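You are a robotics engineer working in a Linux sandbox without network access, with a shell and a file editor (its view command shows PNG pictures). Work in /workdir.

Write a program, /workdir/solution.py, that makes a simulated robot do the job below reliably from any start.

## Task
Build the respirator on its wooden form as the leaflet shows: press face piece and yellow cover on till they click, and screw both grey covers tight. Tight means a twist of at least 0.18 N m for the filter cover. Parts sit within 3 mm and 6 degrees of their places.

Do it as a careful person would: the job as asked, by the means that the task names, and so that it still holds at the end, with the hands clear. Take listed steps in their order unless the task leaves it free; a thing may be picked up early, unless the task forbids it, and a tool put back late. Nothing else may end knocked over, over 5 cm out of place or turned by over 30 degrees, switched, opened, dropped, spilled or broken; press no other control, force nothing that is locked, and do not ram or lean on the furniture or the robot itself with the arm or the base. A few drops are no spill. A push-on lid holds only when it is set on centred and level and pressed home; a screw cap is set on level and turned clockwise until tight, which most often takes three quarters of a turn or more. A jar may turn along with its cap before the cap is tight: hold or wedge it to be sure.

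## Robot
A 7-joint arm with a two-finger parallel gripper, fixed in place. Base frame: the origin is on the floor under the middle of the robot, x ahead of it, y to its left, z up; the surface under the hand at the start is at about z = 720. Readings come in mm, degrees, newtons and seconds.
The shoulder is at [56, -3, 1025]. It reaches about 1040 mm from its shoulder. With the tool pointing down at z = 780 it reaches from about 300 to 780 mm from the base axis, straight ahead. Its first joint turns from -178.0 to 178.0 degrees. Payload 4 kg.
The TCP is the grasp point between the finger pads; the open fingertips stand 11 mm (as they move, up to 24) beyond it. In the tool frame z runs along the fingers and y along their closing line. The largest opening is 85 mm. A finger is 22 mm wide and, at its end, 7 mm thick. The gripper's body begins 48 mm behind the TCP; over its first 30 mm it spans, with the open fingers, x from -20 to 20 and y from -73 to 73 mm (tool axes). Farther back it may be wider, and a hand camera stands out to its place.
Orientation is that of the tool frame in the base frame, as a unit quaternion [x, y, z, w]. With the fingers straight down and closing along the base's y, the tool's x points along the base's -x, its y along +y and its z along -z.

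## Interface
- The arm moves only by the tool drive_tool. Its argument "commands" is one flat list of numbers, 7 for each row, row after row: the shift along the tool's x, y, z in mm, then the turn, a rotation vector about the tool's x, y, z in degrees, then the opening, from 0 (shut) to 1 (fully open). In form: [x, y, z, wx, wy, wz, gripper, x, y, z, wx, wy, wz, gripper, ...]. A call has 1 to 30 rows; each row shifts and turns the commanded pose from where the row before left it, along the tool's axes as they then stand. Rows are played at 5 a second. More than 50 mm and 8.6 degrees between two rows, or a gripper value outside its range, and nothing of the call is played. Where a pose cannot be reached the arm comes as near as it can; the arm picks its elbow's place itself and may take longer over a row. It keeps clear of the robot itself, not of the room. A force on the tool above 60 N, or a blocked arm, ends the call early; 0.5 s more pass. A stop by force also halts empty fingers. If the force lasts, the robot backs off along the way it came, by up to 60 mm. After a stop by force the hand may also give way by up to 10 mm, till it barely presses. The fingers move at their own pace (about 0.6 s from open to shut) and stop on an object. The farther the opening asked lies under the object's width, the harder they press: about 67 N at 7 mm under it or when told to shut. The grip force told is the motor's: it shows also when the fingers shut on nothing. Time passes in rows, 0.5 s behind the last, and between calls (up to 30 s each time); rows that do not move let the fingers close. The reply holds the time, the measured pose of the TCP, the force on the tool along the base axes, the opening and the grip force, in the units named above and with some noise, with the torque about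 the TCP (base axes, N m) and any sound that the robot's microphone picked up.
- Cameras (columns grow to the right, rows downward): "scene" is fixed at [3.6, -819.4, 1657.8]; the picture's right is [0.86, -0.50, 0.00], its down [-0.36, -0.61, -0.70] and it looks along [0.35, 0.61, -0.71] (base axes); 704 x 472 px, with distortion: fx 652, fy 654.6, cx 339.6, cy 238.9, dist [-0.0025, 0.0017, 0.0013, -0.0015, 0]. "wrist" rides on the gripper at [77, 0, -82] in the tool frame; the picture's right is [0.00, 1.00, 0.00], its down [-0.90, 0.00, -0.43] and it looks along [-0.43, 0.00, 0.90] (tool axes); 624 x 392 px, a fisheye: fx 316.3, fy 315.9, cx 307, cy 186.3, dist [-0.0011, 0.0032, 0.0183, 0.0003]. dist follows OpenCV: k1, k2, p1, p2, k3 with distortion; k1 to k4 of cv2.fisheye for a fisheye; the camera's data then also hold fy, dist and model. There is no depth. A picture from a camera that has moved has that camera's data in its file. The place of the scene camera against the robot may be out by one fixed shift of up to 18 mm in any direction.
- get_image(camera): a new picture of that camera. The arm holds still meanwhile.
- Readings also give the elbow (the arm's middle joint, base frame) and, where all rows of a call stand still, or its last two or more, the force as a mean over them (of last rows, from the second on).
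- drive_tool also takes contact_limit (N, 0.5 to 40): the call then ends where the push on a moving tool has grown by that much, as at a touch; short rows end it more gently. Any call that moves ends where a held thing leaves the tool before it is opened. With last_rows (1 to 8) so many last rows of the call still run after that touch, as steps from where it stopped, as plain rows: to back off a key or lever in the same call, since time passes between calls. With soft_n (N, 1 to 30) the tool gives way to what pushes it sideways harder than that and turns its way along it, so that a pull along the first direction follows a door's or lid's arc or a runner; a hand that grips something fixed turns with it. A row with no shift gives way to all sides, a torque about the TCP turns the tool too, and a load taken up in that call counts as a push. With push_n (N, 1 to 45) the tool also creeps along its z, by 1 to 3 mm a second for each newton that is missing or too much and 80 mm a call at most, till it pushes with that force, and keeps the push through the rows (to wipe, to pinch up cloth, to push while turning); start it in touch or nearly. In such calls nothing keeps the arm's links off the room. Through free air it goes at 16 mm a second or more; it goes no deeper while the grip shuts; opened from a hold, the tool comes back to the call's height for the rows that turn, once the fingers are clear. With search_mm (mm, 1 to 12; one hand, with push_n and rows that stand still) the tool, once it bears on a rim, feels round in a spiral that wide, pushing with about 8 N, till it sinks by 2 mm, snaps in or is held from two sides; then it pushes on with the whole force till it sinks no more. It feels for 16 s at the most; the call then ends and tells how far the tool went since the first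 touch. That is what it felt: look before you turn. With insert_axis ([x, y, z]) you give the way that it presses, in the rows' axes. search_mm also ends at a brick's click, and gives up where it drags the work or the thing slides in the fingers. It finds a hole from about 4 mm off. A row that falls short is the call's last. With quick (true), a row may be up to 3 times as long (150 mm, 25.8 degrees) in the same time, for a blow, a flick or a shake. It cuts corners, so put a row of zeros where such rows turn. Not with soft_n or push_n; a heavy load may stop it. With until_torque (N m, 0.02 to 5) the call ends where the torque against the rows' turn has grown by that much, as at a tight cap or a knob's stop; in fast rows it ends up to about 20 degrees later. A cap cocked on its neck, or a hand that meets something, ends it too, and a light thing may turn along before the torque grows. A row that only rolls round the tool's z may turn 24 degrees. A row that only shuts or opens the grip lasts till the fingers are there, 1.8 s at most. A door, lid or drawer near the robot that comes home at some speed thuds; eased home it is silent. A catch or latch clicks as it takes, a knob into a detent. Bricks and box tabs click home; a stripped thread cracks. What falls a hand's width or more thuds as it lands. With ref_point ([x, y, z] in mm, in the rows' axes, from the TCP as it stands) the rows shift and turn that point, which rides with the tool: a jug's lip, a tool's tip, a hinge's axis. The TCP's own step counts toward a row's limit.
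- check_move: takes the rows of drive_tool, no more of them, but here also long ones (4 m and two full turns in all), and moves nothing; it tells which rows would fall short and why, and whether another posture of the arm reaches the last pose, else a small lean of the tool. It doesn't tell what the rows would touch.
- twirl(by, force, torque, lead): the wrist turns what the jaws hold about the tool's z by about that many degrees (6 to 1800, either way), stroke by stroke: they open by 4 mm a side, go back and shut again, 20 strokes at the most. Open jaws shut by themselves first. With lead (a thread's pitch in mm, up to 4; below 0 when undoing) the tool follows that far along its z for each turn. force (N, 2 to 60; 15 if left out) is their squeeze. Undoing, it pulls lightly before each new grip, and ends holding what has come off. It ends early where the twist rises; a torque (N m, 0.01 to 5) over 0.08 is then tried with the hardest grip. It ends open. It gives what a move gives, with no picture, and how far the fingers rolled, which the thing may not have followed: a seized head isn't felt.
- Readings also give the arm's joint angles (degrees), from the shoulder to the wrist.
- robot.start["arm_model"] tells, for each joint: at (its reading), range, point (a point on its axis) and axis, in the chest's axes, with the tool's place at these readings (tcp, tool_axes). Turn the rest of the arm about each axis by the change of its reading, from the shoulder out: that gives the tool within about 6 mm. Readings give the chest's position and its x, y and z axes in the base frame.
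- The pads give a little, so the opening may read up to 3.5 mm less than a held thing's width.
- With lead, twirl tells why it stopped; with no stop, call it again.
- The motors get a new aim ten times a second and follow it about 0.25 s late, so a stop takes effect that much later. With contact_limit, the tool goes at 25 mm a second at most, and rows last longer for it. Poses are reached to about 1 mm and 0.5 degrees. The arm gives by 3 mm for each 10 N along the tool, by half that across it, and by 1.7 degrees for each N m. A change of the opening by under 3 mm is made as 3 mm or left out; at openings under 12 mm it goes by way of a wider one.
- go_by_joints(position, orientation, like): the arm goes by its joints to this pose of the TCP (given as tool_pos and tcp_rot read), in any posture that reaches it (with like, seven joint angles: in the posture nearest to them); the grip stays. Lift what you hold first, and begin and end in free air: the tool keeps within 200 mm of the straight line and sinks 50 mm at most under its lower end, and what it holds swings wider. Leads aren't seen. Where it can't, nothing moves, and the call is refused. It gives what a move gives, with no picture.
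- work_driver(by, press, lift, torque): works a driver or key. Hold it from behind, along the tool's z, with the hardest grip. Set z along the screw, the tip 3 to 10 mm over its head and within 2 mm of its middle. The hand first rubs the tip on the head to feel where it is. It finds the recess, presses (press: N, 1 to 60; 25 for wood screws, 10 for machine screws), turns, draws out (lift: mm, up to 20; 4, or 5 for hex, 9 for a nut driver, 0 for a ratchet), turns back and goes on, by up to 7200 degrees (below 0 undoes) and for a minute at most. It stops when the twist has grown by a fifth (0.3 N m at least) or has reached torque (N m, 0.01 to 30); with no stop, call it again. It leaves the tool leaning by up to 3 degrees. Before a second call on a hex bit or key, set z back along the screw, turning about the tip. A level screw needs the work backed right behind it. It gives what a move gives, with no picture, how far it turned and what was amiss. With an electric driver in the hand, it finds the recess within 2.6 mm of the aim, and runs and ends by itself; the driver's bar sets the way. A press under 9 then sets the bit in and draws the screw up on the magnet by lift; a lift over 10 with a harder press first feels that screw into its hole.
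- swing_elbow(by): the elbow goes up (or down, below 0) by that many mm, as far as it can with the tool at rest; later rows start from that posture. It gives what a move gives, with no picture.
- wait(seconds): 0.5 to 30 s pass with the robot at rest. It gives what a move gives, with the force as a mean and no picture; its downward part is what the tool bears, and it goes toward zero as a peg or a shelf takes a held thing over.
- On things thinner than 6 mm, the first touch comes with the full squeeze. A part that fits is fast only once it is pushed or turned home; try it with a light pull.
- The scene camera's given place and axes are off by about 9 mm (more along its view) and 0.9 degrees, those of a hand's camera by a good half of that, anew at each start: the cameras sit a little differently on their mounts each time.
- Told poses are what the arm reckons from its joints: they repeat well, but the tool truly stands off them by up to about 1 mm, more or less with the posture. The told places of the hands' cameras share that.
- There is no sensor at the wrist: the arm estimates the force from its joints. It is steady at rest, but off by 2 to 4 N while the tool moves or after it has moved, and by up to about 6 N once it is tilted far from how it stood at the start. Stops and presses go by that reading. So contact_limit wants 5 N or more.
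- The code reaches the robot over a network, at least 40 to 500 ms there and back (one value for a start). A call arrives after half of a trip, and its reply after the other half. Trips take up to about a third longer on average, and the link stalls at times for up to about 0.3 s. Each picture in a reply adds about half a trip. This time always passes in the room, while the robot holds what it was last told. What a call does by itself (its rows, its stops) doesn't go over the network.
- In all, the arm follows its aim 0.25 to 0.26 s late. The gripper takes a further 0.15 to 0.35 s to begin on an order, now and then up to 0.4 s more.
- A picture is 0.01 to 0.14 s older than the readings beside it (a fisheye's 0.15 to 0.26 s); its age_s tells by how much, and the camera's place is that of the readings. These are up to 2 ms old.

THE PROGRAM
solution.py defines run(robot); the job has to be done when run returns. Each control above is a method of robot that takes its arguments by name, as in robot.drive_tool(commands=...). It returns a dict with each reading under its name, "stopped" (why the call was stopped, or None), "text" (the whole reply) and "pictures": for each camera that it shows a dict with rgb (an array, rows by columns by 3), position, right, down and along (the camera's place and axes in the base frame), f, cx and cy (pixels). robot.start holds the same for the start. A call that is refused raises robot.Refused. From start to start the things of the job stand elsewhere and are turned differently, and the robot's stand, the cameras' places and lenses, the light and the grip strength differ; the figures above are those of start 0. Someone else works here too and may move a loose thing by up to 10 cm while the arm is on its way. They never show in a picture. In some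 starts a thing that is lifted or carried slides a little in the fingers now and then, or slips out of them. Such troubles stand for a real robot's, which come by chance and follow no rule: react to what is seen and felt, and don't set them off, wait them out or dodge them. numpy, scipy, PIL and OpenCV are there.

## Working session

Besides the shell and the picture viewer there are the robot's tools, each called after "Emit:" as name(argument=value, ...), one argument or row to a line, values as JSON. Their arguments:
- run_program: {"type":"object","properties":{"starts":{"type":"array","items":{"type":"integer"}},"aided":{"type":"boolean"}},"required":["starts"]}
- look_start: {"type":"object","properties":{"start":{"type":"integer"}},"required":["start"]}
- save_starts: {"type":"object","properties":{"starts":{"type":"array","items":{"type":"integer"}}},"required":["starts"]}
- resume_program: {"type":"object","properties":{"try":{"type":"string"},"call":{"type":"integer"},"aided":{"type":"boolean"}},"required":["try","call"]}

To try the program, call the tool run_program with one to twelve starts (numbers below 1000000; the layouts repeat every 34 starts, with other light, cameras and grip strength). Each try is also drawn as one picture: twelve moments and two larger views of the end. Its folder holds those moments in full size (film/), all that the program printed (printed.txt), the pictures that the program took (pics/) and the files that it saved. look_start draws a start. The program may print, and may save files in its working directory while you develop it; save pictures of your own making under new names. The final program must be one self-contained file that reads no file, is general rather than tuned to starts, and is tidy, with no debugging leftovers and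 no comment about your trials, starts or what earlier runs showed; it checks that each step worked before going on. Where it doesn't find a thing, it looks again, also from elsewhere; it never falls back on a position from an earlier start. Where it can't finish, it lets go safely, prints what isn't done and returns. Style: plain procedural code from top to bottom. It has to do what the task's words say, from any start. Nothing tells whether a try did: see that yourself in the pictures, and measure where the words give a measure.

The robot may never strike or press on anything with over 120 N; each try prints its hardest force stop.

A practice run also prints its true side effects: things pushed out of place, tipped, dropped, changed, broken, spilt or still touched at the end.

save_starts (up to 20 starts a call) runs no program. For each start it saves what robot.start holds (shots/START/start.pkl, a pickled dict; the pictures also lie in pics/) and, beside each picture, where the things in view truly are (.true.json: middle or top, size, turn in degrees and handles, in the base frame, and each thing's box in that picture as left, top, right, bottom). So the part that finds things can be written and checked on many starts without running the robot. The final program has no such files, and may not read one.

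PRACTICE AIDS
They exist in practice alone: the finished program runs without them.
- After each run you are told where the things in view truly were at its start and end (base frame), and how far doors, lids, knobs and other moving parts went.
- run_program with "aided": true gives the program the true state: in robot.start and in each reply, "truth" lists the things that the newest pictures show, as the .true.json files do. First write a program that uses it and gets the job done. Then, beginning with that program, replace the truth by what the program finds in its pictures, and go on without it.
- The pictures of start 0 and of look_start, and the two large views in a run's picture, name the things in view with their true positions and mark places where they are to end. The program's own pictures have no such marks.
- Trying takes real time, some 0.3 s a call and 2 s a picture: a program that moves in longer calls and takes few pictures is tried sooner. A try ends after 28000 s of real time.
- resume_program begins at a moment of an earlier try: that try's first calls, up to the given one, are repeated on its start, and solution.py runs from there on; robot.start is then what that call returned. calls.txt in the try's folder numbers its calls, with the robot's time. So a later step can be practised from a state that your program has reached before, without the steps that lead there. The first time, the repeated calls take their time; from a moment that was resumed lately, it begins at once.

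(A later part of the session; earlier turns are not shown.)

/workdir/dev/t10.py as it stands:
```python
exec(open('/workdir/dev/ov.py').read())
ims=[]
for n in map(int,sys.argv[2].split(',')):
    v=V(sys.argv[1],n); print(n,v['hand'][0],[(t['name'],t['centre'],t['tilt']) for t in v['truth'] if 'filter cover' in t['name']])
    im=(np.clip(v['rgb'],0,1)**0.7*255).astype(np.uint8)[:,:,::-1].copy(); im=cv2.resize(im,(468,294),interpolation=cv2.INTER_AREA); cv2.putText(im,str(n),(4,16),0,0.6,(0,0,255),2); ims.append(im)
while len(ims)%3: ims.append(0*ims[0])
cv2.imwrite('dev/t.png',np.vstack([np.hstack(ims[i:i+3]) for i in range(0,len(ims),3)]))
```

```bash
cd /workdir && cat src/p0_head.py src/p5_find.py
```

```text
"""Build the respirator on its wooden form, in the order of the leaflet.

Lengths are in mm, angles in degrees, places in the base frame. A pose of a part is
[x, y, z of its foot, turn, tilt about x, tilt about y]. The hand's heading is the
direction in which its camera looks across the table.
"""
from contextlib import suppress
from functools import lru_cache
from itertools import combinations, product

import cv2
import numpy as np
from scipy.ndimage import gaussian_filter1d
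from scipy.optimize import least_squares
from scipy.spatial.transform import Rotation

TABLE = 720.0
CAMERA_AT = np.array([77.0, 0.0, -82.0])
BOARD_HALF, BOARD_THICK, FORM_TOP = 84.9, 9.8, 43.5
CUP_APART, OUTLET_BACK = 44.0, 52.0
LEAFLET_WIDE, LEAFLET_TALL, LEAFLET_LEAN = 420.0, 265.0, 30.0
NEAR, FAR, WHOLE = 1, -1, 0
UP = np.array([0.0, 0.0, 1.0])

# The steps of the leaflet: a part, and the cup (0, 1) or the outlet (2) where it goes.
STEPS = [("face piece", None), ("valve disc", 0), ("valve disc", 1), ("valve disc", 2),
         ("filter", 0), ("filter", 1), ("grey cover", 0), ("grey cover", 1), ("yellow cover", 2)]

# Round edges of each part: ahead, left, radius, height, and the half that the camera sees.
RINGS = {
    "valve disc": [(0, 0, 12.5, 1.8, FAR), (0, 0, 12.5, 0.1, NEAR)],
    "seated valve": [(0, 0, 12.5, 1.8, WHOLE), (0, 0, 3.9, 18, WHOLE)],
    "filter": [(0, 0, 24, 21.8, FAR), (0, 0, 23.9, 19.2, NEAR), (0, 0, 24, 0.6, NEAR), (0, 0, 9, 22, WHOLE)],
    "grey cover": [(0, 0, 29.5, 23.7, FAR), (0, 0, 29.5, 0, NEAR), (0, 0, 27.6, 23.7, WHOLE),
                   (0, 0, 19.3, 23.7, WHOLE), (0, 0, 16.6, 23.7, WHOLE), (0, 0, 8.2, 23.7, WHOLE)],
    "yellow cover": [(0, 0, 19.1, 21, FAR), (0, 0, 19.1, 1, NEAR), (0, 0, 17, 21.8, WHOLE)],
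    "cup": [(0, 0, 27, 61.3, FAR), (0, 0, 26.8, 42.3, NEAR), (0, 0, 24.7, 61.3, FAR),
            (0, 0, 24.6, 50.7, FAR), (0, 0, 12.9, 47, FAR), (0, 0, 13.9, 50.2, NEAR)],
    "outlet": [(0, 0, 16.3, 53.8, FAR), (0, 0, 13, 47, FAR), (0, 0, 14, 54.6, NEAR),
               (0, 0, 16.5, 46.8, NEAR), (0, 0, 19.3, 43.2, NEAR)],
}
SOCKETS = [("cup", 0, CUP_APART), ("cup", 0, -CUP_APART), ("outlet", -OUTLET_BACK, 0)]
RINGS["face piece"] = [(ahead, left, *ring[2:]) for kind, ahead, left in SOCKETS for ring in RINGS[kind]]

# How each part looks from above at a height: colour, weight, and patches (ahead, left, inner and outer radius).
PATTERNS = {
    "valve disc": (2, [("orange", 1, [(0, 0, 0, 12.5)]), ("orange", -1, [(0, 0, 15, 24)])]),
    "filter": (22, [("pink", 1, [(0, 0, 9, 24)]), ("pink", -1, [(0, 0, 26, 36)])]),
    "grey cover": (23, [("ribbed", 1, [(0, 0, 0, 29.5)]), ("ribbed", -1, [(0, 0, 33, 43)])]),
    "grey lump": (23, [("dull", 0.9, [(0, 0, 0, 12)]), ("dull", -0.9, [(0, 0, 37, 47)])]),
    "yellow cover": (21, [("yellow", 1, [(0, 0, 0, 19)]), ("yellow", -1, [(0, 0, 21, 31)])]),
    "face piece": (58, [
        ("black", 0.6, [(0, -CUP_APART, 0, 27), (0, CUP_APART, 0, 27), (-OUTLET_BACK, 0, 0, 17), (-12, 0, 0, 18)]),
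        ("blue", 0.4, [(32, 0, 0, 18), (-32, -27, 0, 9), (-32, 27, 0, 9)]),
        ("black", -0.4, [(36, 0, 0, 24), (-38, -34, 0, 16), (-38, 34, 0, 16), (0, -84, 0, 12), (0, 84, 0, 12)])]),
}

# The round parts as stacks of tubes (inner and outer radius, lower and upper end), with the height
# of their middle, their colour, and how well their edges must match a picture.
SOLIDS = {
    "valve disc": ([(0, 12.5, 0, 2), (0, 3.9, 2, 18)], 4, "orange", 0.22),
    "filter": ([(9, 24, 0, 2.6), (9, 24, 2.6, 19.4), (9, 24, 19.4, 22)], 11, "pink", 0.4),
    "grey cover": ([(27.6, 29.5, 0, 23.7), (16.6, 19.3, 22.7, 23.7), (0, 8.2, 22.7, 23.7)], 12, "grey", 0.515),
    "yellow cover": ([(17, 19.1, 0, 21.7), (0, 5, 20.7, 21.7)], 11, "yellow", 0.32),
    "cup": ([(24.7, 27, 42.3, 61.3), (13, 24.7, 42.3, 50.7)], 52, "black", 0.25),
}

# The bare form and the face piece on it as columns: ahead, left, top over the table, radius.
FORM_COLUMNS = [(-20, 0, FORM_TOP, 40), (25, 0, FORM_TOP, 30)]
FACE_COLUMNS = [(-10, 0, 36, 60), (36, 0, 44, 34), (0, 0, 58, 45), (30, 0, 60, 22), (-OUTLET_BACK, 0, 67.6, 19),
                (-25, 68, 32, 10), (-25, -68, 32, 10), (0, CUP_APART, 63, 27), (0, -CUP_APART, 63, 27)]
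FACE_COLUMNS += [(26 * np.cos(angle), left + 26 * np.sin(angle), 74.3, 1.3)
                 for left in (CUP_APART, -CUP_APART) for angle in np.radians(np.arange(0, 360, 10))]

# Opening to come with, height of the fingertips over the foot, width held, opening to let go.
GRIPS = {
    "face piece": (58, 52.5, 43.3, 58), "valve disc": (30, 9.5, 7, 18), "filter": (66, 13.5, 47.3, 58),
    "grey cover": (76, 6, 59.3, 74), "yellow cover": (56, 7, 37.9, 52),
}

# Heights of each part's foot over the table: at the rim of its place, set on, home, and the highest that is in.
LEVELS = {
    "face piece": (46, 14.5, 13, 21.5), "valve disc": (63.7, 59.3, 59.3, 60.2), "filter": (74.3, 63, 63, 64.5),
    "grey cover": (75.6, 70.7, 64.3, 74.8), "yellow cover": (66.8, 60.5, 59, 62),
}

# By how much a light part in the fingers looks out of place against the dark face piece, in the tool frame.
GLARE = {
    "face piece": (0, 0, 0), "valve disc": (-0.75, 0, 0), "filter": (1.3, 0, -1.5),
    "grey cover": (0.8, 0, -1.1), "yellow cover": (1.2, 0, -1.4),
}

# Hue range and least saturation of each colour, against the white of the table.
COLOURS = {
    "wood": (24, 46, 0.22), "orange": (8, 36, 0.55), "yellow": (36, 62, 0.45),
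    "pink": (305, 350, 0.3), "blue": (195, 222, 0.25),
}

state = {}


class Unfinished(Exception):
    """The job cannot go on."""


class Setback(Exception):
    """A try at a step went wrong; the step can be begun again."""


def unit(angle):
    return np.array([np.cos(np.radians(angle)), np.sin(np.radians(angle))])


def bearing(vector):
    return np.degrees(np.arctan2(vector[1], vector[0]))


def wrap(angle):
    return (angle + 180) % 360 - 180


def rotation(vector):
    return Rotation.from_rotvec(vector, degrees=True).as_matrix()


def beside(pose, ahead, left):
    """The point on the plan that lies so far ahead and to the left of a pose."""
    return pose[:2] + ahead * unit(pose[3]) + left * unit(pose[3] + 90)


# ---------------------------------------------------------------- finding parts

def in_sight(view, points):
    """Which points of a grid are in the picture, with neither fingers nor leaflet in front."""
    eye, shown = camera_pose(view)[0], sample(open_part(view), project(view, points))
    if state["leaflet"] is None:
        return shown
    depth, eye_depth = by_leaflet(points)[0], by_leaflet(eye)[0]
    _, aside, height = by_leaflet(points + (depth / (depth - eye_depth + 1e-9))[..., None] * (eye - points))
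    hidden = (depth * eye_depth < 0) & (aside < 0) & (height < LEAFLET_TALL)
    return shown * ~hidden


def patch_shape(patches, turn, pitch):
    half = pitch * np.ceil(max(np.hypot(ahead, left) + outer for ahead, left, _, outer in patches) / pitch)
    local, shape = plan_grid([0, 0], half, pitch, 0)[..., :2], False
    for ahead, left, inner, outer in patches:
        distance = np.linalg.norm(local - ahead * unit(turn) - left * unit(turn + 90), axis=-1)
        shape = shape | ((distance >= inner) & (distance < outer))
    return shape


def colour_plans(views, colours, grid):
    """How much of each colour the pictures show on a grid, steep views counting most, and what is seen."""
    plans, seen = dict.fromkeys(colours, 0), 0
    for view in views:
        eye, pixels = camera_pose(view)[0], project(view, grid)
        steep = (eye[2] - grid[..., 2]) / np.linalg.norm(grid - eye, axis=-1)
        weight = in_sight(view, grid) * (steep ** 4).astype(np.float32)
        plans = {colour: plan + weight * sample(coloured(view, colour), pixels) for colour, plan in plans.items()}
        seen = seen + weight
    return {colour: plan / (seen + 1e-6) for colour, plan in plans.items()}, (seen > 0.03).astype(np.float32)


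def spot(views, kind, centre, half, foot=TABLE):
    """Scores and rough poses of what looks like a part in some pictures, the best first."""
    height, pattern = PATTERNS[kind]
    pitch, turns = (4.0, range(0, 360, 10)) if kind == "face piece" else (2.5, [0])
    grid = plan_grid(centre, half, pitch, foot + height)
    plans, seen = colour_plans(views, [colour for colour, _, _ in pattern], grid)
    scores = []
    for turn in turns:
        shares = [share(plans[colour], seen, patch_shape(patches, turn, pitch)) for colour, _, patches in pattern]
        scores.append(sum(part[1] * found for part, (found, _) in zip(pattern, shares)) * (shares[0][1] > 0.75))
    score, turn = np.max(scores, axis=0), np.array(turns)[np.argmax(scores, axis=0)]
    peaks = (score == cv2.dilate(score, np.ones((15, 15)))) & (score > 0.3)
    found = [(value, np.array([*point[:2], foot, angle, 0, 0]))
             for value, point, angle in zip(score[peaks], grid[peaks], turn[peaks])]
    return sorted(found, key=lambda each: -each[0])


def find_parts(views, kind, centre, half):
    """Poses of the parts of a kind that stand on the table around a place."""
    poses = []
    for score, pose in spot(views, kind, centre, half)[:8]:
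        showing = [view for view in views if in_sight(view, pose[None, None, :3] + [0, 0, 10]).all()]
        nearest = sorted(showing, key=lambda view: np.linalg.norm(camera_pose(view)[0] - pose[:3]))[:2]
        if score < 0.42 or not nearest:
            continue
        sight = camera_pose(nearest[0])[0] - pose[:3] - PATTERNS[kind][0] * UP
        nearer, reach = np.array([*(sight / sight[2]), 0, 0, 0]), np.ceil(4 * nearest[0]["f"] / np.linalg.norm(sight))
        turns = (-10, -6, -2, 2, 6, 10) if kind == "face piece" else (0,)
        freedom = on_table(len(turns) > 1) + [nearer]
        pose, quality = max((fit(nearest, kind, pose + [0, 0, 0, turn, 0, 0], freedom, reach) for turn in turns),
                            key=lambda each: each[1])
        pose -= (pose[2] - TABLE) * nearer
        if score * quality > 0.33 and all(np.linalg.norm(pose[:2] - other[:2]) > 15 for other in poses):
            poses.append(pose)
    return poses


def bare_table(views):
    """A grid around the form, and for each point how much bare table some pictures show around it."""
    grid = plan_grid(state["form"], 650, 5, TABLE + 10)
    plans, seen = colour_plans(views, ["white"], grid)
    return grid, 5 * cv2.distanceTransform(((plans["white"] > 0.6) * seen).astype(np.uint8), cv2.DIST_L2, 5)


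def note_table(views):
    """Widen what is known of the table: how far it reaches toward the robot, to the right and to the left."""
    grid, room = bare_table(views)
    ahead, left = by_form(grid)
    labels = cv2.connectedComponents(((room > 20) & (ahead < BOARD_HALF)).astype(np.uint8))[1]
    top = np.isin(labels, labels[np.hypot(ahead, left) < 170]) & (labels > 0)
    reaches = [way[top].max(initial=BOARD_HALF) + 20 for way in (-ahead, -left, left)]
    state["table"] = np.maximum(state.get("table", 0), reaches)


def note_room(views):
    """Note the spots within easy reach, with the room that each of them has."""
    grid, room = bare_table(views)
    span = np.linalg.norm(grid[..., :2] - state["shoulder"][:2], axis=-1)
    usable = (span > 340) & (span < 640) & (by_leaflet(grid)[0] < -70) & (from_ends(grid) > 170)
    state["room"] = np.column_stack([grid[usable][:, :2], room[usable]])


def survey(sweep):
    """Pictures of the table on both sides of the form; they also tell where the leaflet stands."""
    form, rows = state["form"], []
    ahead, stops = ((-20, (380, 290, 200)), (-130, (450, 300, 150)), (70, (500, 400, 100)))[sweep % 3]
    rise(TABLE + 300)
    for side in (-1, 1):
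        rows.append([look_from(beside(form, ahead, side * left), TABLE + 300, form[3] - side * 90)
                     for left in stops[::-side]])
    note_table(rows[0] + rows[1])
    if state["leaflet"] is None:
        state["leaflet"] = find_leaflet(rows)
    return rows[0] + rows[1] + [look_from(beside(form, 100, 0), TABLE + 300, form[3] + 180)]


def take_stock():
    """Find the leaflet, the loose parts and the free room."""
    for sweep in range(3):
        views = survey(sweep)
        if state["leaflet"] is not None:
            state["parts"] = {kind: find_parts(views, kind, state["form"], 600) for kind in GRIPS}
            return note_room(views)
    raise Unfinished("the leaflet was not found")
```

```bash
cd /workdir && python3 dev/t10.py 054_start138 31,32,33,34,35,36
```

```text
31 [485.9 387.3 999.9] [('filter cover', [574.0, 245.0, 732.0], 0), ('filter cover', [839.0, 311.0, 732.0], 0)]
32 [510.4 385.5 999.1] [('filter cover', [574.0, 245.0, 732.0], 0), ('filter cover', [839.0, 311.0, 732.0], 0)]
33 [510.  385.7 844.7] [('filter cover', [574.0, 245.0, 732.0], 0), ('filter cover', [839.0, 311.0, 732.0], 0)]
34 [433.9 482.4 844.8] [('filter cover', [574.0, 245.0, 732.0], 0), ('filter cover', [839.0, 311.0, 732.0], 0)]
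35 [508.1 506.7 844.5] [('filter cover', [574.0, 245.0, 732.0], 0), ('filter cover', [839.0, 311.0, 732.0], 0)]
36 [492.  430.7 844.8] [('filter cover', [574.0, 245.0, 732.0], 0), ('filter cover', [839.0, 311.0, 732.0], 0)]
```

View /workdir/dev/t.png

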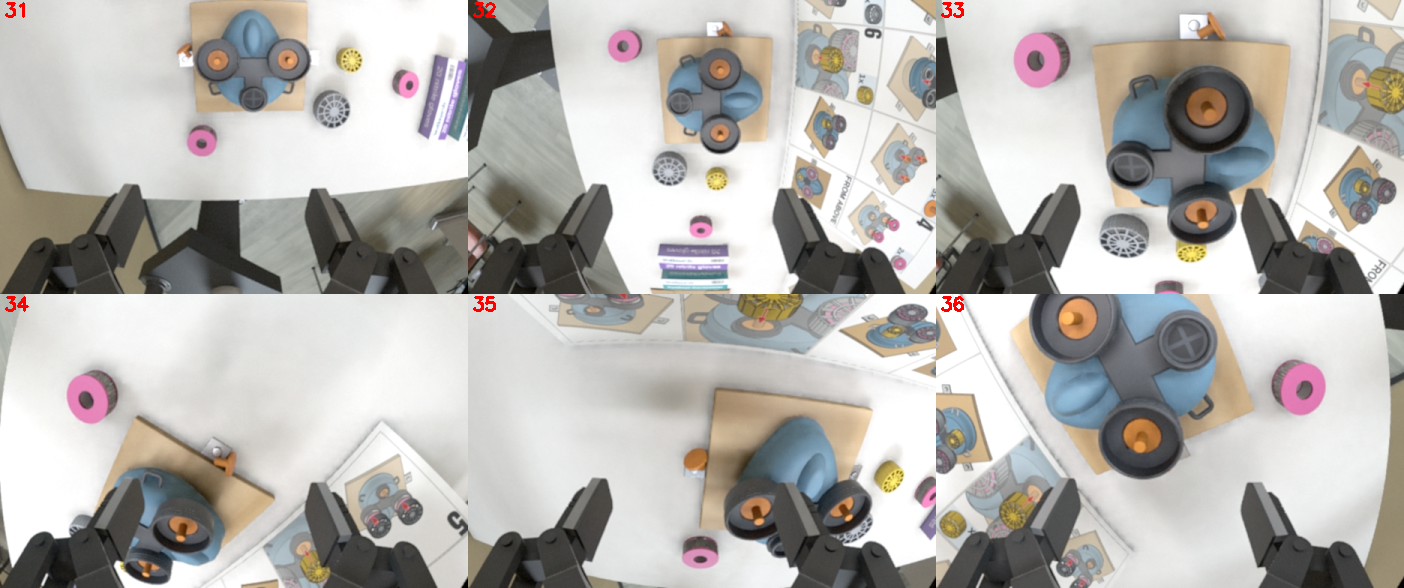

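```bash
cd /workdir && cat src/p6_take.py
```

```text
# ---------------------------------------------------------------- taking parts

def hand_balls(opening):
    """Balls that cover the hand: x, y, z in the tool frame, and radius."""
    tip, inner = tip_length(opening), opening / 2
    balls = [(0, 0, z, 46) for z in (-125, -165, -205, -250, -300)]
    balls += [(80, 0, -97, 26), (-45, 0, -110, 28), (0, 0, -76, 26)]
    for side in (-1, 1):
        balls += [(x, side * (inner + 3.5), tip - depth, 4.5) for x in (-7, 0, 7) for depth in (4, 13)]
        balls += [(0, side * (inner + 8), tip - 30, 13), (0, side * (inner + 13), tip - 52, 19),
                  (0, side * (inner / 2 + 32), -68, 21), (62, side * 24, -162, 27)]
    return np.array(balls)


def clearance(place, axes, opening, columns):
    """The least gap between the hand and the leaflet, a wall or some upright columns (x, y, top, radius)."""
    balls = hand_balls(opening)
    points = place + balls[:, :3] @ axes.T
    depth, aside, height = by_leaflet(points)
    off_face = np.maximum(-depth * np.cos(np.radians(LEAFLET_LEAN)), height - LEAFLET_TALL)
    flat = np.linalg.norm(points[:, None, :2] - columns[:, :2], axis=-1) - columns[:, 3]
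    above = points[:, 2:] - columns[:, 2]
    gaps = (np.hypot(flat.clip(0), above.clip(0)) + np.maximum(flat, above).clip(None, 0)).min(axis=1)
    return (np.min([gaps, np.hypot(off_face.clip(0), aside.clip(0)), from_ends(points)], axis=0) - balls[:, 3]).min()


def on_board(place, margin=0.0):
    return np.abs(by_form(np.array(place))).max() < BOARD_HALF + margin


def known_columns():
    """Columns for the board, the form with what is built on it, and the loose parts."""
    form = state["form"]
    shape = FACE_COLUMNS if state["built"] else FORM_COLUMNS
    shape = shape + [(ahead, left, BOARD_THICK, 15) for ahead in range(-72, 73, 18) for left in range(-72, 73, 18)]
    columns = [(*beside(form, ahead, left), TABLE + top, radius) for ahead, left, top, radius in shape]
    standing = [(kind, pose) for kind, poses in state["parts"].items() if kind in SOLIDS for pose in poses]
    standing += [(kind, home_pose(kind, socket)) for kind, socket in state["built"][1:]]
    columns += [(*pose[:2], pose[2] + top, outer) for kind, pose in standing for _, outer, _, top in SOLIDS[kind][0]]
    return columns


def obstacles(views, kind, pose):
    """The known columns, and more for all else that some pictures show on the table around a part."""
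    columns = known_columns()
    if views:
        middle = pose[:3] + 10 * pose_axes(pose)[:, 2]
        grid = plan_grid(middle, 100, 4, TABLE + 10)
        plans, _ = colour_plans(views, ["bright", "ribbed"], grid)
        own = (90 if kind == "face piece" else RINGS[kind][0][2] + 11) + 0.6 * (middle[2] - TABLE - 10)
        taken = (plans["bright"] + plans["ribbed"] > 0.5) & (np.linalg.norm(grid[..., :2] - middle[:2], axis=-1) > own)
        columns += [(x, y, TABLE + 36, 2) for x, y, _ in grid[taken] if not on_board([x, y], 8)]
    return np.array(columns)


def grip_place(kind, pose, heading, lean):
    """Where the TCP stands to hold an upright part."""
    _, tips, width, _ = GRIPS[kind]
    lowest = tips if kind == "face piece" else 4.5
    tips = max(tips, lowest + 11 * abs(np.sin(np.radians(lean))))
    return pose[:3] + tips * UP - tip_length(width) * tool_axes(heading, lean)[:, 2]


def plan_grip(kind, pose, columns):
    """The heading and lean at which the hand reaches an upright part with the most room around it."""
    turns = [180] if kind == "face piece" else range(-150, 151, 10)
    best = (-np.inf, None, None)
    for turn in turns:
        heading = turn + (pose[3] if kind == "face piece" else outward(pose))
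        for lean in (0, -6, 6, -12, 12, -18, 18, -24, -30, -36):
            place, axes = grip_place(kind, pose, heading, lean), tool_axes(heading, lean)
            cost = 0.025 * abs(wrap(heading - outward(pose))) + 5 * (lean != 0) + 0.15 * abs(lean)
            if 14 - cost > best[0] and reachable(place, axes) and reachable(place - 70 * axes[:, 2], axes):
                gap = min(clearance(place - back * axes[:, 2], axes, GRIPS[kind][0], columns) for back in (0, 25))
                best = max(best, (min(gap, 14) + 3 * min(gap - 4, 0) - cost, heading, lean))
    if best[1] is None:
        raise Unfinished(f"the {kind} is out of reach")
    return best[1:]


def travel(place, heading, lean, **options):
    """Go to a pose; near the leaflet or a wall, first draw back to where the hand is free to turn."""
    if abs(wrap(heading - state["heading"])) > 15 or np.linalg.norm(place - state["aim"]) > 40:
        for point, attitude in ((state["aim"], ()), (place, (heading, lean))):
            if np.linalg.norm(in_the_open(point) - point) > 3:
                check_free(move(in_the_open(point), *attitude, **options))
    return check_free(move(place, heading, lean, rest=1, **options))


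def check_free(reply):
    if reply["stopped"]:
        raise Setback(reply["stopped"].split(";")[0].split(": ")[-1])
    return reply


def back_off(distance):
    move(state["aim"] - distance * state["aim_axes"][:, 2], step=20)


def approach(kind, pose):
    """Come over a part until two pictures in a row show it at the same place; give that pose."""
    views, opening = [], GRIPS[kind][0]
    for _ in range(8):
        heading, lean = plan_grip(kind, pose, obstacles(views, kind, pose))
        place, down = grip_place(kind, pose, heading, lean), tool_axes(heading, lean)[:, 2]
        if np.linalg.norm(place[:2] - state["aim"][:2]) > 40:
            if state["aim"][2] < TABLE + 125:
                rise(TABLE + 125)
            above = np.array([*(place - 70 * down)[:2], max(TABLE + 125, place[2] + 70)])
            travel(above, heading, lean, opening=opening)
        travel(place - 70 * down, heading, lean, opening=opening)
        if views:
            move(place - 30 * down, rest=1)
        views, earlier = [look()], views
        found = [each for each in find_parts(views, kind, pose, 150) if not on_board(each)
                 and all(np.linalg.norm(each[:2] - other[:2]) > 10 for other in state["parts"][kind])]
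        if not found:
            raise Setback(f"the {kind} is not where it was seen")
        pose, before = min(found, key=lambda each: np.linalg.norm(each[:2] - pose[:2])), pose
        if np.linalg.norm(pose[:2] - before[:2]) < 3 and abs(wrap(pose[3] - before[3])) < 3:
            if earlier:
                return pose
        elif np.linalg.norm(pose[:2] - before[:2]) > 12 or earlier:
            views = []
            back_off(40)
    raise Setback(f"the {kind} does not come to rest")


def grip(kind, pose, place, heading, width, give=2.5):
    """Go down around a part, shut the fingers and note how it is held."""
    state.update(came=state["opening"], width=width, give=give)
    move(place - 28 * tool_axes(heading, state["lean"])[:, 2], heading)
    move(place, step=4, contact_limit=9)
    if np.linalg.norm(state["at"] - place) > 3:
        raise Setback(f"the fingers met something on the way down to the {kind}")
    move(opening=0, rest=4)
    hold(kind, pose)
    if not holding():
        raise Setback(f"the fingers did not shut on the {kind}")
    state["width"] = state["reply"]["grip_width"]


def hold(kind, pose):
    state["held"] = (kind, (pose[:3] - state["at"]) @ state["axes"], state["axes"].T @ pose_axes(pose))


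def holding():
    width = state["reply"]["grip_width"]
    return "held" in state and width > 1 and abs(width - state["width"]) < state["give"]


def held_pose():
    _, place, axes = state["held"]
    return as_pose(state["at"] + state["axes"] @ place, state["axes"] @ axes)


def upright_lean():
    """The lean of the hand at which the held part stands upright."""
    axes = state["held"][2]
    lean = bearing([-axes[2, 2], -axes[0, 2]])
    return lean if abs(lean) > 1.5 else 0.0


def check_hold(view):
    """See how the part sits in the fingers now; give how far it has moved in them."""
    kind, (x, y, z) = state["held"][0], state["axes"].T
    glare, tilt = np.array([*(state["axes"] @ GLARE[kind]), 0, 0, 0]), np.array([0, 0, 0, 0, *y[:2]])
    before = held_pose() + glare
    freedom = [[*(4 * x), 0, 0, 0], [*(0.8 * y), 0, 0, 0]]
    if kind == "valve disc":
        before[3] = bearing(x)
        pose, quality = fit([view], "squeezed valve", before, freedom, reach=14)
    else:
        freedom += [[*(3 * z), 0, 0, 0], 4 * tilt] + (kind == "face piece") * [[0, 0, 0, 1.5, 0, 0]]
        pose, quality = fit([view], kind, before, freedom, reach=5)
        if quality < 0.62:
            tries = [fit([view], kind, before + angle * tilt, freedom, reach=28) for angle in range(-16, 17, 4)]
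            pose, quality = max(tries + [(pose, quality)], key=lambda each: each[1])
    if quality < 0.35:
        return np.inf
    hold(kind, pose - glare)
    return max(np.linalg.norm(pose[:3] - before[:3]), np.linalg.norm(pose[4:] - before[4:]))


def carry(foot, turn=None, step=30.0, **options):
    """Bring the foot of the held part to a place, upright."""
    kind, place, _ = state["held"]
    heading, lean = state["heading"], upright_lean()
    if turn is not None:
        heading = turn + (wrap(heading - held_pose()[3]) if kind == "face piece" else 180)
    target = np.array(foot, float) - tool_axes(heading, lean) @ place
    reply = (move if turn is None else travel)(target, heading, lean, step=step, **options)
    if not holding():
        raise Setback(f"the {kind} slipped out of the fingers")
    return reply


def release(opening):
    """Open the fingers and draw them off the part."""
    state.pop("held")
    move(opening=opening, rest=3)
    back_off(35)


def free_spot(lean):
    """A bare spot on the table, and a heading at which the hand has room there at a given lean."""
    room, columns = state["room"], np.array(known_columns())
    plain = state["held"][0] != "face piece" and abs(lean) <= 20 and abs(lean - upright_lean()) < 20
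    needed = 62 if plain else 100
    cost = np.linalg.norm(room[:, :2] - state["at"][:2], axis=1) + 30 * (needed - room[:, 2]).clip(0)
    place, best = np.array([*room[cost.argmin(), :2], TABLE + 25]), (-np.inf, None)
    for turn in range(-120, 121, 20):
        axes = tool_axes(outward(place) + turn, lean)
        if reachable(place, axes) and reachable(place + 110 * UP, axes):
            gap = min(clearance(place + lift * UP, axes, 76, columns) for lift in (0, 110))
            best = max(best, (min(gap, 25) - 0.05 * abs(turn), outward(place) + turn))
    return place[:2], outward(place) if best[1] is None else best[1]


def set_down(lean):
    """Put the held part on a free spot, with the hand at a given lean; give its pose there."""
    kind, foot, axes = state["held"]
    hang = max(np.linalg.norm(foot), 45)
    for _ in range(3):
        place, heading = free_spot(lean)
        steep = max(abs(lean), abs(state["lean"])) > 25
        across = any(on_board(point, 70) for point in np.linspace(state["at"][:2], place, 30))
        height = TABLE + hang + (100 if across or steep else 35)
        check_free(rise(max(height, state["aim"][2]), step=15))
        if steep and reachable(state["aim"], tool_axes(state["heading"])):
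            travel(in_the_open(state["aim"]), state["heading"], 0)
        middle = tool_axes(heading, lean) @ (foot + 10 * axes[:, 2])
        travel(np.array([*(place - middle[:2]), height]), heading, 0 if steep else lean, step=30)
        check_free(move(lean=lean, rest=1))
        check_free(rise(TABLE + 50 - middle[2], step=20))
        rise(TABLE - middle[2], step=3, contact_limit=6)
        if not holding():
            raise Setback(f"the {kind} slipped out of the fingers")
        pose = held_pose()
        if np.linalg.norm(pose[4:]) > 8 or pose[2] < TABLE + 9:
            break
        state["room"][np.linalg.norm(state["room"][:, :2] - place, axis=1) < 80, 2] = 0
    release(state["came"])
    return np.array([*pose[:2], TABLE, pose[3], 0, 0])


def take(kind, pose):
    """Pick a part up with the hand upright; one that needs a leaning hand is first brought nearer."""
    for _ in range(4):
        pose = approach(kind, pose)
        heading = pose[3] + 180 if kind == "face piece" else state["heading"]
        grip(kind, pose, grip_place(kind, pose, heading, state["lean"]), heading, GRIPS[kind][2])
        if abs(state["lean"]) < 1:
            return
        pose = set_down(upright_lean())
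    raise Setback(f"the {kind} could not be taken with the hand upright")


# ---------------------------------------------------------------- setting a fallen part up again

def holds(kind, pose):
    """The ways to grip a part that lies anyhow.

    Each has a name, the point gripped, how far the fingertips may go beyond that point, the
    opening to come with and the width held.
    """
    axis = pose_axes(pose)[:, 2]
    opening, _, width, _ = GRIPS[kind]
    if kind == "face piece":
        cups = pose[:3] + np.array([[0, CUP_APART, 55], [0, -CUP_APART, 55]]) @ pose_axes(pose).T
        return [("along", cups[cups[:, 2].argmax()], (6, 3), 68, 48)]
    if kind != "valve disc":
        return [("across", pose[:3] + 12 * axis, (6, 3, 0, -3), opening, width)]
    if axis[2] > 0.64:
        return [("along", pose[:3] + 14 * axis, (6, 3), opening, width)]
    rim = pose[:3] + axis + 9.5 * (UP - axis[2] * axis) / np.linalg.norm([*axis[:2], 1e-6])
    edge = ("across", pose[:3] + axis, (6, 3), 34, 20)
    return [edge, ("pinch", rim, (3,), 18, 2.4)] if axis[2] > -0.8 else [edge]


def plan_turning(kind, axis, heading, lean):
    """The lean at which to put down a part taken at a given one, and how far that leaves it from upright."""
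    tilts = [bearing([top[2], top[:2] @ unit(heading)]) for top in ([axis, -axis] if kind == "filter" else [axis])]
    rests = (0, -118, 118) if kind == "valve disc" else (0, -90, 90, -180, 180)
    return min((10 * (rest != 0) + 8 * (abs(rest) > 90) + 0.3 * abs(tilt - rest - (end - lean)), end)
               for tilt in tilts for rest in rests for end in [np.clip(lean + tilt - rest, -55, 40)])


def plan_righting(kind, pose, columns, tried):
    """A grip on a part that lies anyhow, from which leaning the hand stands it up, or that gets it into the open.

    Gives the place of the TCP, heading and lean to take it, the lean to put it down, the
    opening to come with and the width held. Grips that were tried count less.
    """
    axis, best = pose_axes(pose)[:, 2], (-np.inf, None)
    for (way, point, depths, *sizes), turn, lean in product(holds(kind, pose), range(0, 360, 10), range(-55, 41, 5)):
        heading, reach = bearing(axis) + turn, tip_length(sizes[1])
        axes, wound = tool_axes(heading, lean), abs(wrap(heading - outward(point)))
        if way == "pinch":
            cost, end = 20 + 60 * abs(unit(turn)[0]) + 0.2 * abs(lean), 0
        else:
            cost, end = plan_turning(kind, axis, heading, lean)
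            tilt = bearing([axis[2], axis[:2] @ unit(heading)])
            cost += 60 * abs(axes[:, 1] @ axis) + (way == "along") * abs(lean + tilt)
        cost += 0.02 * wound + 20 * (wound > 160) + 0.04 * max(abs(lean), abs(end))
        for beyond in depths if 6 - cost > best[0] else ():
            place = point + (beyond - reach) * axes[:, 2]
            lowest = point[2] + beyond * axes[2, 2] - 11 * abs(axes[2, 0])
            if lowest > TABLE + 1.5 and reachable(place, axes) and reachable(place + 110 * UP, axes):
                gap = min(clearance(place - back * axes[:, 2], axes, sizes[0], columns) for back in (0, 25, 60))
                again = sum(np.linalg.norm(place - old) < 6 and abs(wrap(heading - was)) < 15 for old, was in tried)
                score = min(gap, 6) + 3 * min(gap - 1, 0) - cost - 0.8 * (depths[0] - beyond) - 12 * again
                if score > best[0]:
                    best = (score, (place, heading, lean, end, *sizes))
    if best[1] is None:
        raise Unfinished(f"the {kind} is out of reach")
    return best[1]


def set_up(kind, pose, views, tried):
    """Take a part as it lies, turn it toward upright and put it on a free spot."""
    place, heading, lean, end, opening, width = plan_righting(kind, pose, obstacles(views, kind, pose), tried)
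    tried.append((place, heading))
    hover = place - 60 * tool_axes(heading, lean)[:, 2]
    above = np.array([*hover[:2], max(hover[2], TABLE + 150)])
    rise(above[2])
    travel(in_the_open(above), heading, np.clip(lean, -25, 0), opening=opening)
    check_free(move(above, lean=lean))
    check_free(move(hover, step=20, rest=1))
    grip(kind, pose, place, heading, width, give=10 if kind == "face piece" else 3)
    set_down(end)


def straighten():
    """Rise clear of the work and set the hand upright."""
    place = np.array([*state["aim"][:2], max(state["aim"][2], TABLE + 150)])
    move(place)
    while not reachable(place, tool_axes(state["heading"])) and np.linalg.norm(place[:2] - state["shoulder"][:2]) > 500:
        place[:2] += 10 * unit(outward(place))
    move(in_the_open(place), lean=0)


def let_go(kind):
    """Leave the hand empty and clear: what it still holds is put on the table."""
    if holding():
        try:
            set_down(np.clip(upright_lean(), -55, 40))
        except Setback as trouble:
            print(f"While putting the {kind} down: {trouble}.")
    if state.pop("held", None) or state["opening"] < GRIPS[kind][3]:
        move(opening=max(GRIPS[kind][3], state["reply"]["grip_width"] + 8), rest=3)
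    place = state["at"].copy()
    back_off(35)
    straighten()
    move(opening=85)
    return place


def recover(kind):
    """Find a part that has gone astray and get it to stand on the bare table; give its pose there."""
    tried = []
    for _ in range(10):
        pose, views = locate(kind, let_go(kind))
        stands = np.linalg.norm(pose[4:]) < 9 and abs(pose[2] - TABLE) < 4
        if stands and not on_board(pose, 80 if kind == "face piece" else 36):
            return np.array([*pose[:2], TABLE, pose[3], 0, 0])
        try:
            set_up(kind, pose, views, tried)
        except Setback as trouble:
            print(f"While setting the {kind} up: {trouble}.")
    raise Unfinished(f"a fallen {kind} could not be set up again")
```

```bash
cd /workdir && cat src/p7_build.py
```

```text
# ---------------------------------------------------------------- building

def socket_pose(socket):
    """The pose of a cup or of the outlet; without a socket, that of the face piece's place on the form."""
    if socket is None:
        return np.array([*beside(state["form"], 1.8, 0), TABLE + LEVELS["face piece"][2], *state["form"][3:]])
    return state["sockets"][socket].copy()


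def home_pose(kind, socket):
    pose = socket_pose(socket)
    pose[2] = TABLE + LEVELS[kind][2]
    return pose


def note_sockets(face, sockets):
    for socket in sockets:
        place = beside(face, *SOCKETS[socket][1:])
        state["sockets"][socket] = np.array([*place, TABLE + LEVELS["face piece"][2], face[3], 0, 0])


def refine_socket(views, socket):
    """Take the mean of where a cup or the outlet is known to be and where some close pictures show it."""
    pose, quality = fit(views, SOCKETS[socket][0], socket_pose(socket), on_table(), reach=5)
    if quality > 0.4:
        state["sockets"][socket] = (socket_pose(socket) + pose) / 2


def go_home():
    """Rise over the form and take the plain posture."""
    place = np.array([*beside(state["form"], -40, 0), TABLE + 200])
    if state["aim"][2] < TABLE + 160:
        rise(TABLE + 160)
    travel(place, outward(place), 0)
    unwind(place)


def bring_over(kind, socket):
    """Carry the held part low over the table, then up and over its place."""
    target, pose, turn = socket_pose(socket), held_pose(), state["form"][3]
    high = TABLE + (62 if kind == "face piece" else 102)
    away = pose[:2] - state["form"][:2]
    gate = 175 if kind == "face piece" else 150
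    if np.linalg.norm(away) > gate + 20:
        carry([*pose[:2], TABLE + 45], step=15)
        carry([*(state["form"][:2] + gate * unit(bearing(away))), TABLE + 45], turn)
    carry([*held_pose()[:2], high], step=15)
    carry([*target[:2], high], turn)


def enters(place, rim):
    """Dip the held part just under a rim, and tell whether the hand followed freely."""
    lags = []
    for height in (rim + 1.5, rim - 2.2):
        carry([*place, TABLE + height], step=2, rest=2)
        lags.append(state["at"][2] - state["aim"][2])
    return lags[1] - lags[0] < 0.95


def lower(kind, socket):
    """Let the held part down on its place; if it stays on the rim, lift it and try on along a spiral.

    A grey cover goes only just past the rim, so that it is free of the fingers when its thread takes.
    """
    target, (rim, set_on, _, sunk), jams = socket_pose(socket), LEVELS[kind], 0
    if carry([*target[:2], TABLE + rim + 5], step=5, contact_limit=7)["stopped"] and held_pose()[2] > TABLE + rim + 7:
        return False
    for probe in range(30):
        place = beside(target, *(0.45 * np.sqrt(probe + 1) * (probe > 0) * unit(42.5 + 137.5 * probe)))
        if probe:
            carry([*held_pose()[:2], TABLE + rim + 3], step=5)
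        if enters(place, rim):
            if kind != "grey cover":
                carry([*place, TABLE + set_on - 4], step=2, contact_limit=7)
            if held_pose()[2] < TABLE + sunk:
                return True
            jams += 1
            if jams == 4:
                break
    return False


def press():
    """Press down, harder each time, until it clicks; then take the load off."""
    for force in (22, 33, 45):
        if not heard("snap", "click"):
            move(rest=10, push_n=force)
    for _ in range(8):
        if not heard("snap", "click") and state["reply"]["ft_force"][2] < 52:
            move(state["aim"] - UP, rest=2)
    move(rest=12, push_n=2)
    return heard("snap", "click")


def press_face():
    """Press the face piece home again, with the shut fingers between its cups."""
    face = state["face"]
    heading = min((face[3] - 90, face[3] + 90), key=lambda heading: abs(wrap(heading - outward(face))))
    rise(max(state["aim"][2], TABLE + 150))
    travel(np.array([*face[:2], TABLE + 150]), heading, 0, opening=0)
    rise(TABLE + 125)
    rise(TABLE + 65, step=4, contact_limit=9)
    if state["at"][2] - tip_length(0) > TABLE + 66:
        raise Setback("the fingers met something on the way down to the face piece")
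    state["heard"].clear()
    if not press():
        print("The face piece was pressed again and gave no click.")
    state["popped"] = False
    rise(TABLE + 150, step=15)
    move(opening=85)


def twirl(by, **options):
    """Turn the cover between the fingers; give how far they rolled."""
    reply = note(state["robot"].twirl(by=by, force=25, lead=3 * np.sign(by).item(), **options))
    adopt_pose()
    state["opening"] = reply["grip_width"]
    return abs(reply["fingers rolled"])


def feel_cover():
    """Shut the fingers, and tell whether a grey cover is between them."""
    return abs(move(opening=0, rest=4)["grip_width"] - GRIPS["grey cover"][2]) < 2.5


def screw(socket):
    """Let a cover settle on its cup, turn it until it is tight, and feel that it holds the twist."""
    state.pop("held")
    move(opening=GRIPS["grey cover"][3], rest=3)
    pose = socket_pose(socket)
    pose[2] = TABLE + LEVELS["grey cover"][1]
    move(grip_place("grey cover", pose, 0, 0), lean=0, step=5, contact_limit=9)
    rolled = twist = 0
    while twist < 0.36 and rolled < 1800:
        rolled += max(twirl(900, torque=0.3), 100)
        if not feel_cover():
            raise Setback("the grey cover has come off its cup")
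        slack = state["reply"]["ft_torque"][2]
        for _ in range(12):
            twist = move(heading=state["heading"] - 0.6, rest=2)["ft_torque"][2] - slack
            if twist >= 0.36:
                break
        move(opening=GRIPS["grey cover"][3], rest=3)
    back_off(35)
    return twist >= 0.36 and not heard("crack")


def unscrew(socket, foot):
    """Take a cover, with its foot at about a given height, off its cup again."""
    pose = home_pose("grey cover", socket)
    pose[2] = np.clip(foot, pose[2], pose[2] + 12)
    place = grip_place("grey cover", pose, 0, 0)
    travel(place + 40 * UP, state["heading"], 0, opening=GRIPS["grey cover"][0])
    move(place, step=4, contact_limit=9)
    if feel_cover():
        twirl(-1100)
    if feel_cover():
        state["width"] = state["reply"]["grip_width"]
        hold("grey cover", np.array([*(state["at"] + pose[:3] - place), 0, 0, 0]))


def inspect(kind, socket):
    """The pose of a part at its place, from two pictures, and whether it is home there."""
    target, turn, views = home_pose(kind, socket), state["form"][3], []
    if kind == "face piece":
        height, stands, freedom = 135, [(-25, CUP_APART), (-25, -CUP_APART)], np.diag([3, 3, 2, 2, 2, 2])
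    else:
        height, stands, freedom = 122, [(0, 0), (-55, 0)], np.diag([3, 3, 2, 0, 4, 4])[[0, 1, 2, 4, 5]]
    rise(TABLE + height)
    for ahead, left in stands:
        move([*beside(target, ahead, left), TABLE + height], turn + 180, 0, 85, rest=1)
        views.append(look())
    pose, quality = fit(views, "seated valve" if kind == "valve disc" else kind, target, freedom, reach=10)
    offset = pose - target
    near = np.linalg.norm(offset[:2]) < 3.5 and abs(offset[2] - 1) < 2.8 and np.linalg.norm(offset[3:]) < 5
    if kind == "valve disc":
        refine_socket(views, socket)
    return pose, quality > 0.4 and near


def put_on(kind, socket, wary):
    """Put the held part on its place, make it fast and check that it is home."""
    bring_over(kind, socket)
    view = look()
    if check_hold(view) > (2 if kind == "valve disc" else 4) and wary:
        raise Setback(f"the {kind} has moved in the fingers")
    if kind == "valve disc":
        face, quality = fit([view], "face piece", state["face"], on_table(True), reach=5)
        if quality > 0.5:
            note_sockets(face, [socket])
    state["heard"].clear()
    if not lower(kind, socket):
        raise Setback(f"the {kind} did not sink into its place")
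    if kind in ("face piece", "yellow cover") and not press():
        raise Setback(f"the {kind} did not click")
    fast = True
    if kind == "grey cover":
        fast = screw(socket)
    else:
        release(GRIPS[kind][3])
    pose, home = inspect(kind, socket)
    if not (home and fast):
        if kind == "grey cover":
            unscrew(socket, pose[2])
        raise Setback(f"the {kind} is not home")
    if kind == "face piece":
        state["face"] = np.array([*pose[:2], TABLE + LEVELS[kind][2], pose[3], 0, 0])
        note_sockets(state["face"], range(3))


def steps_left():
    return [step for step in STEPS if step not in state["built"]]


def still_home():
    """Whether the valves and filters that lie open are still in their places; any other has to be put on anew."""
    tops = {socket: kind for kind, socket in state["built"]}
    gone = [(kind, socket) for socket, kind in tops.items()
            if kind in ("valve disc", "filter") and not inspect(kind, socket)[1]]
    state["built"] = [step for step in state["built"] if step not in gone]
    return not gone


def build(kind, socket):
    """Do one step of the leaflet, beginning it anew when something goes wrong."""
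    loose = state["parts"][kind]
    loose.sort(key=lambda pose: -np.linalg.norm(pose[:2] - state["form"][:2]))
    needed = [part for part, _ in steps_left()].count(kind)
    for attempt in range(7):
        try:
            pose = loose.pop() if len(loose) >= needed and "held" not in state else recover(kind)
            go_home()
            if attempt and not still_home():
                print("A part that was put on before is no longer in its place.")
                loose.append(pose)
                return
            take(kind, pose)
            put_on(kind, socket, wary=attempt < 3)
            state["built"].append((kind, socket))
            return
        except Setback as trouble:
            print(f"Beginning again with the {kind}: {trouble}.")
    raise Unfinished(f"the {kind} could not be put on")


def assemble():
    """Work through the leaflet, always with the first step that is not done."""
    for _ in range(2 * len(STEPS)):
        build(*steps_left()[0])
        if state["popped"]:
            press_face()
        if not steps_left():
            return go_home()
    raise Unfinished("the parts do not stay in their places")


def run(robot):
    state.clear()
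    state.update(robot=robot, opening=85.0, heard=[], popped=False, mount=np.zeros(6))
    state.update(leaflet=None, sockets={}, parts={}, built=[])
    note(robot.start)
    measure_arm(robot.start)
    adopt_pose()
    try:
        note_table(calibrate(find_form(robot.start)))
        take_stock()
        assemble()
        print("The respirator is built.")
    except (Unfinished, Setback, robot.Refused) as trouble:
        left = [kind for kind, _ in steps_left()]
        print(f"Stopped: {trouble}. Not put on: {', '.join(left) or 'nothing'}.")
        if state["parts"] and left:
            with suppress(robot.Refused):
                let_go(left[0])
```

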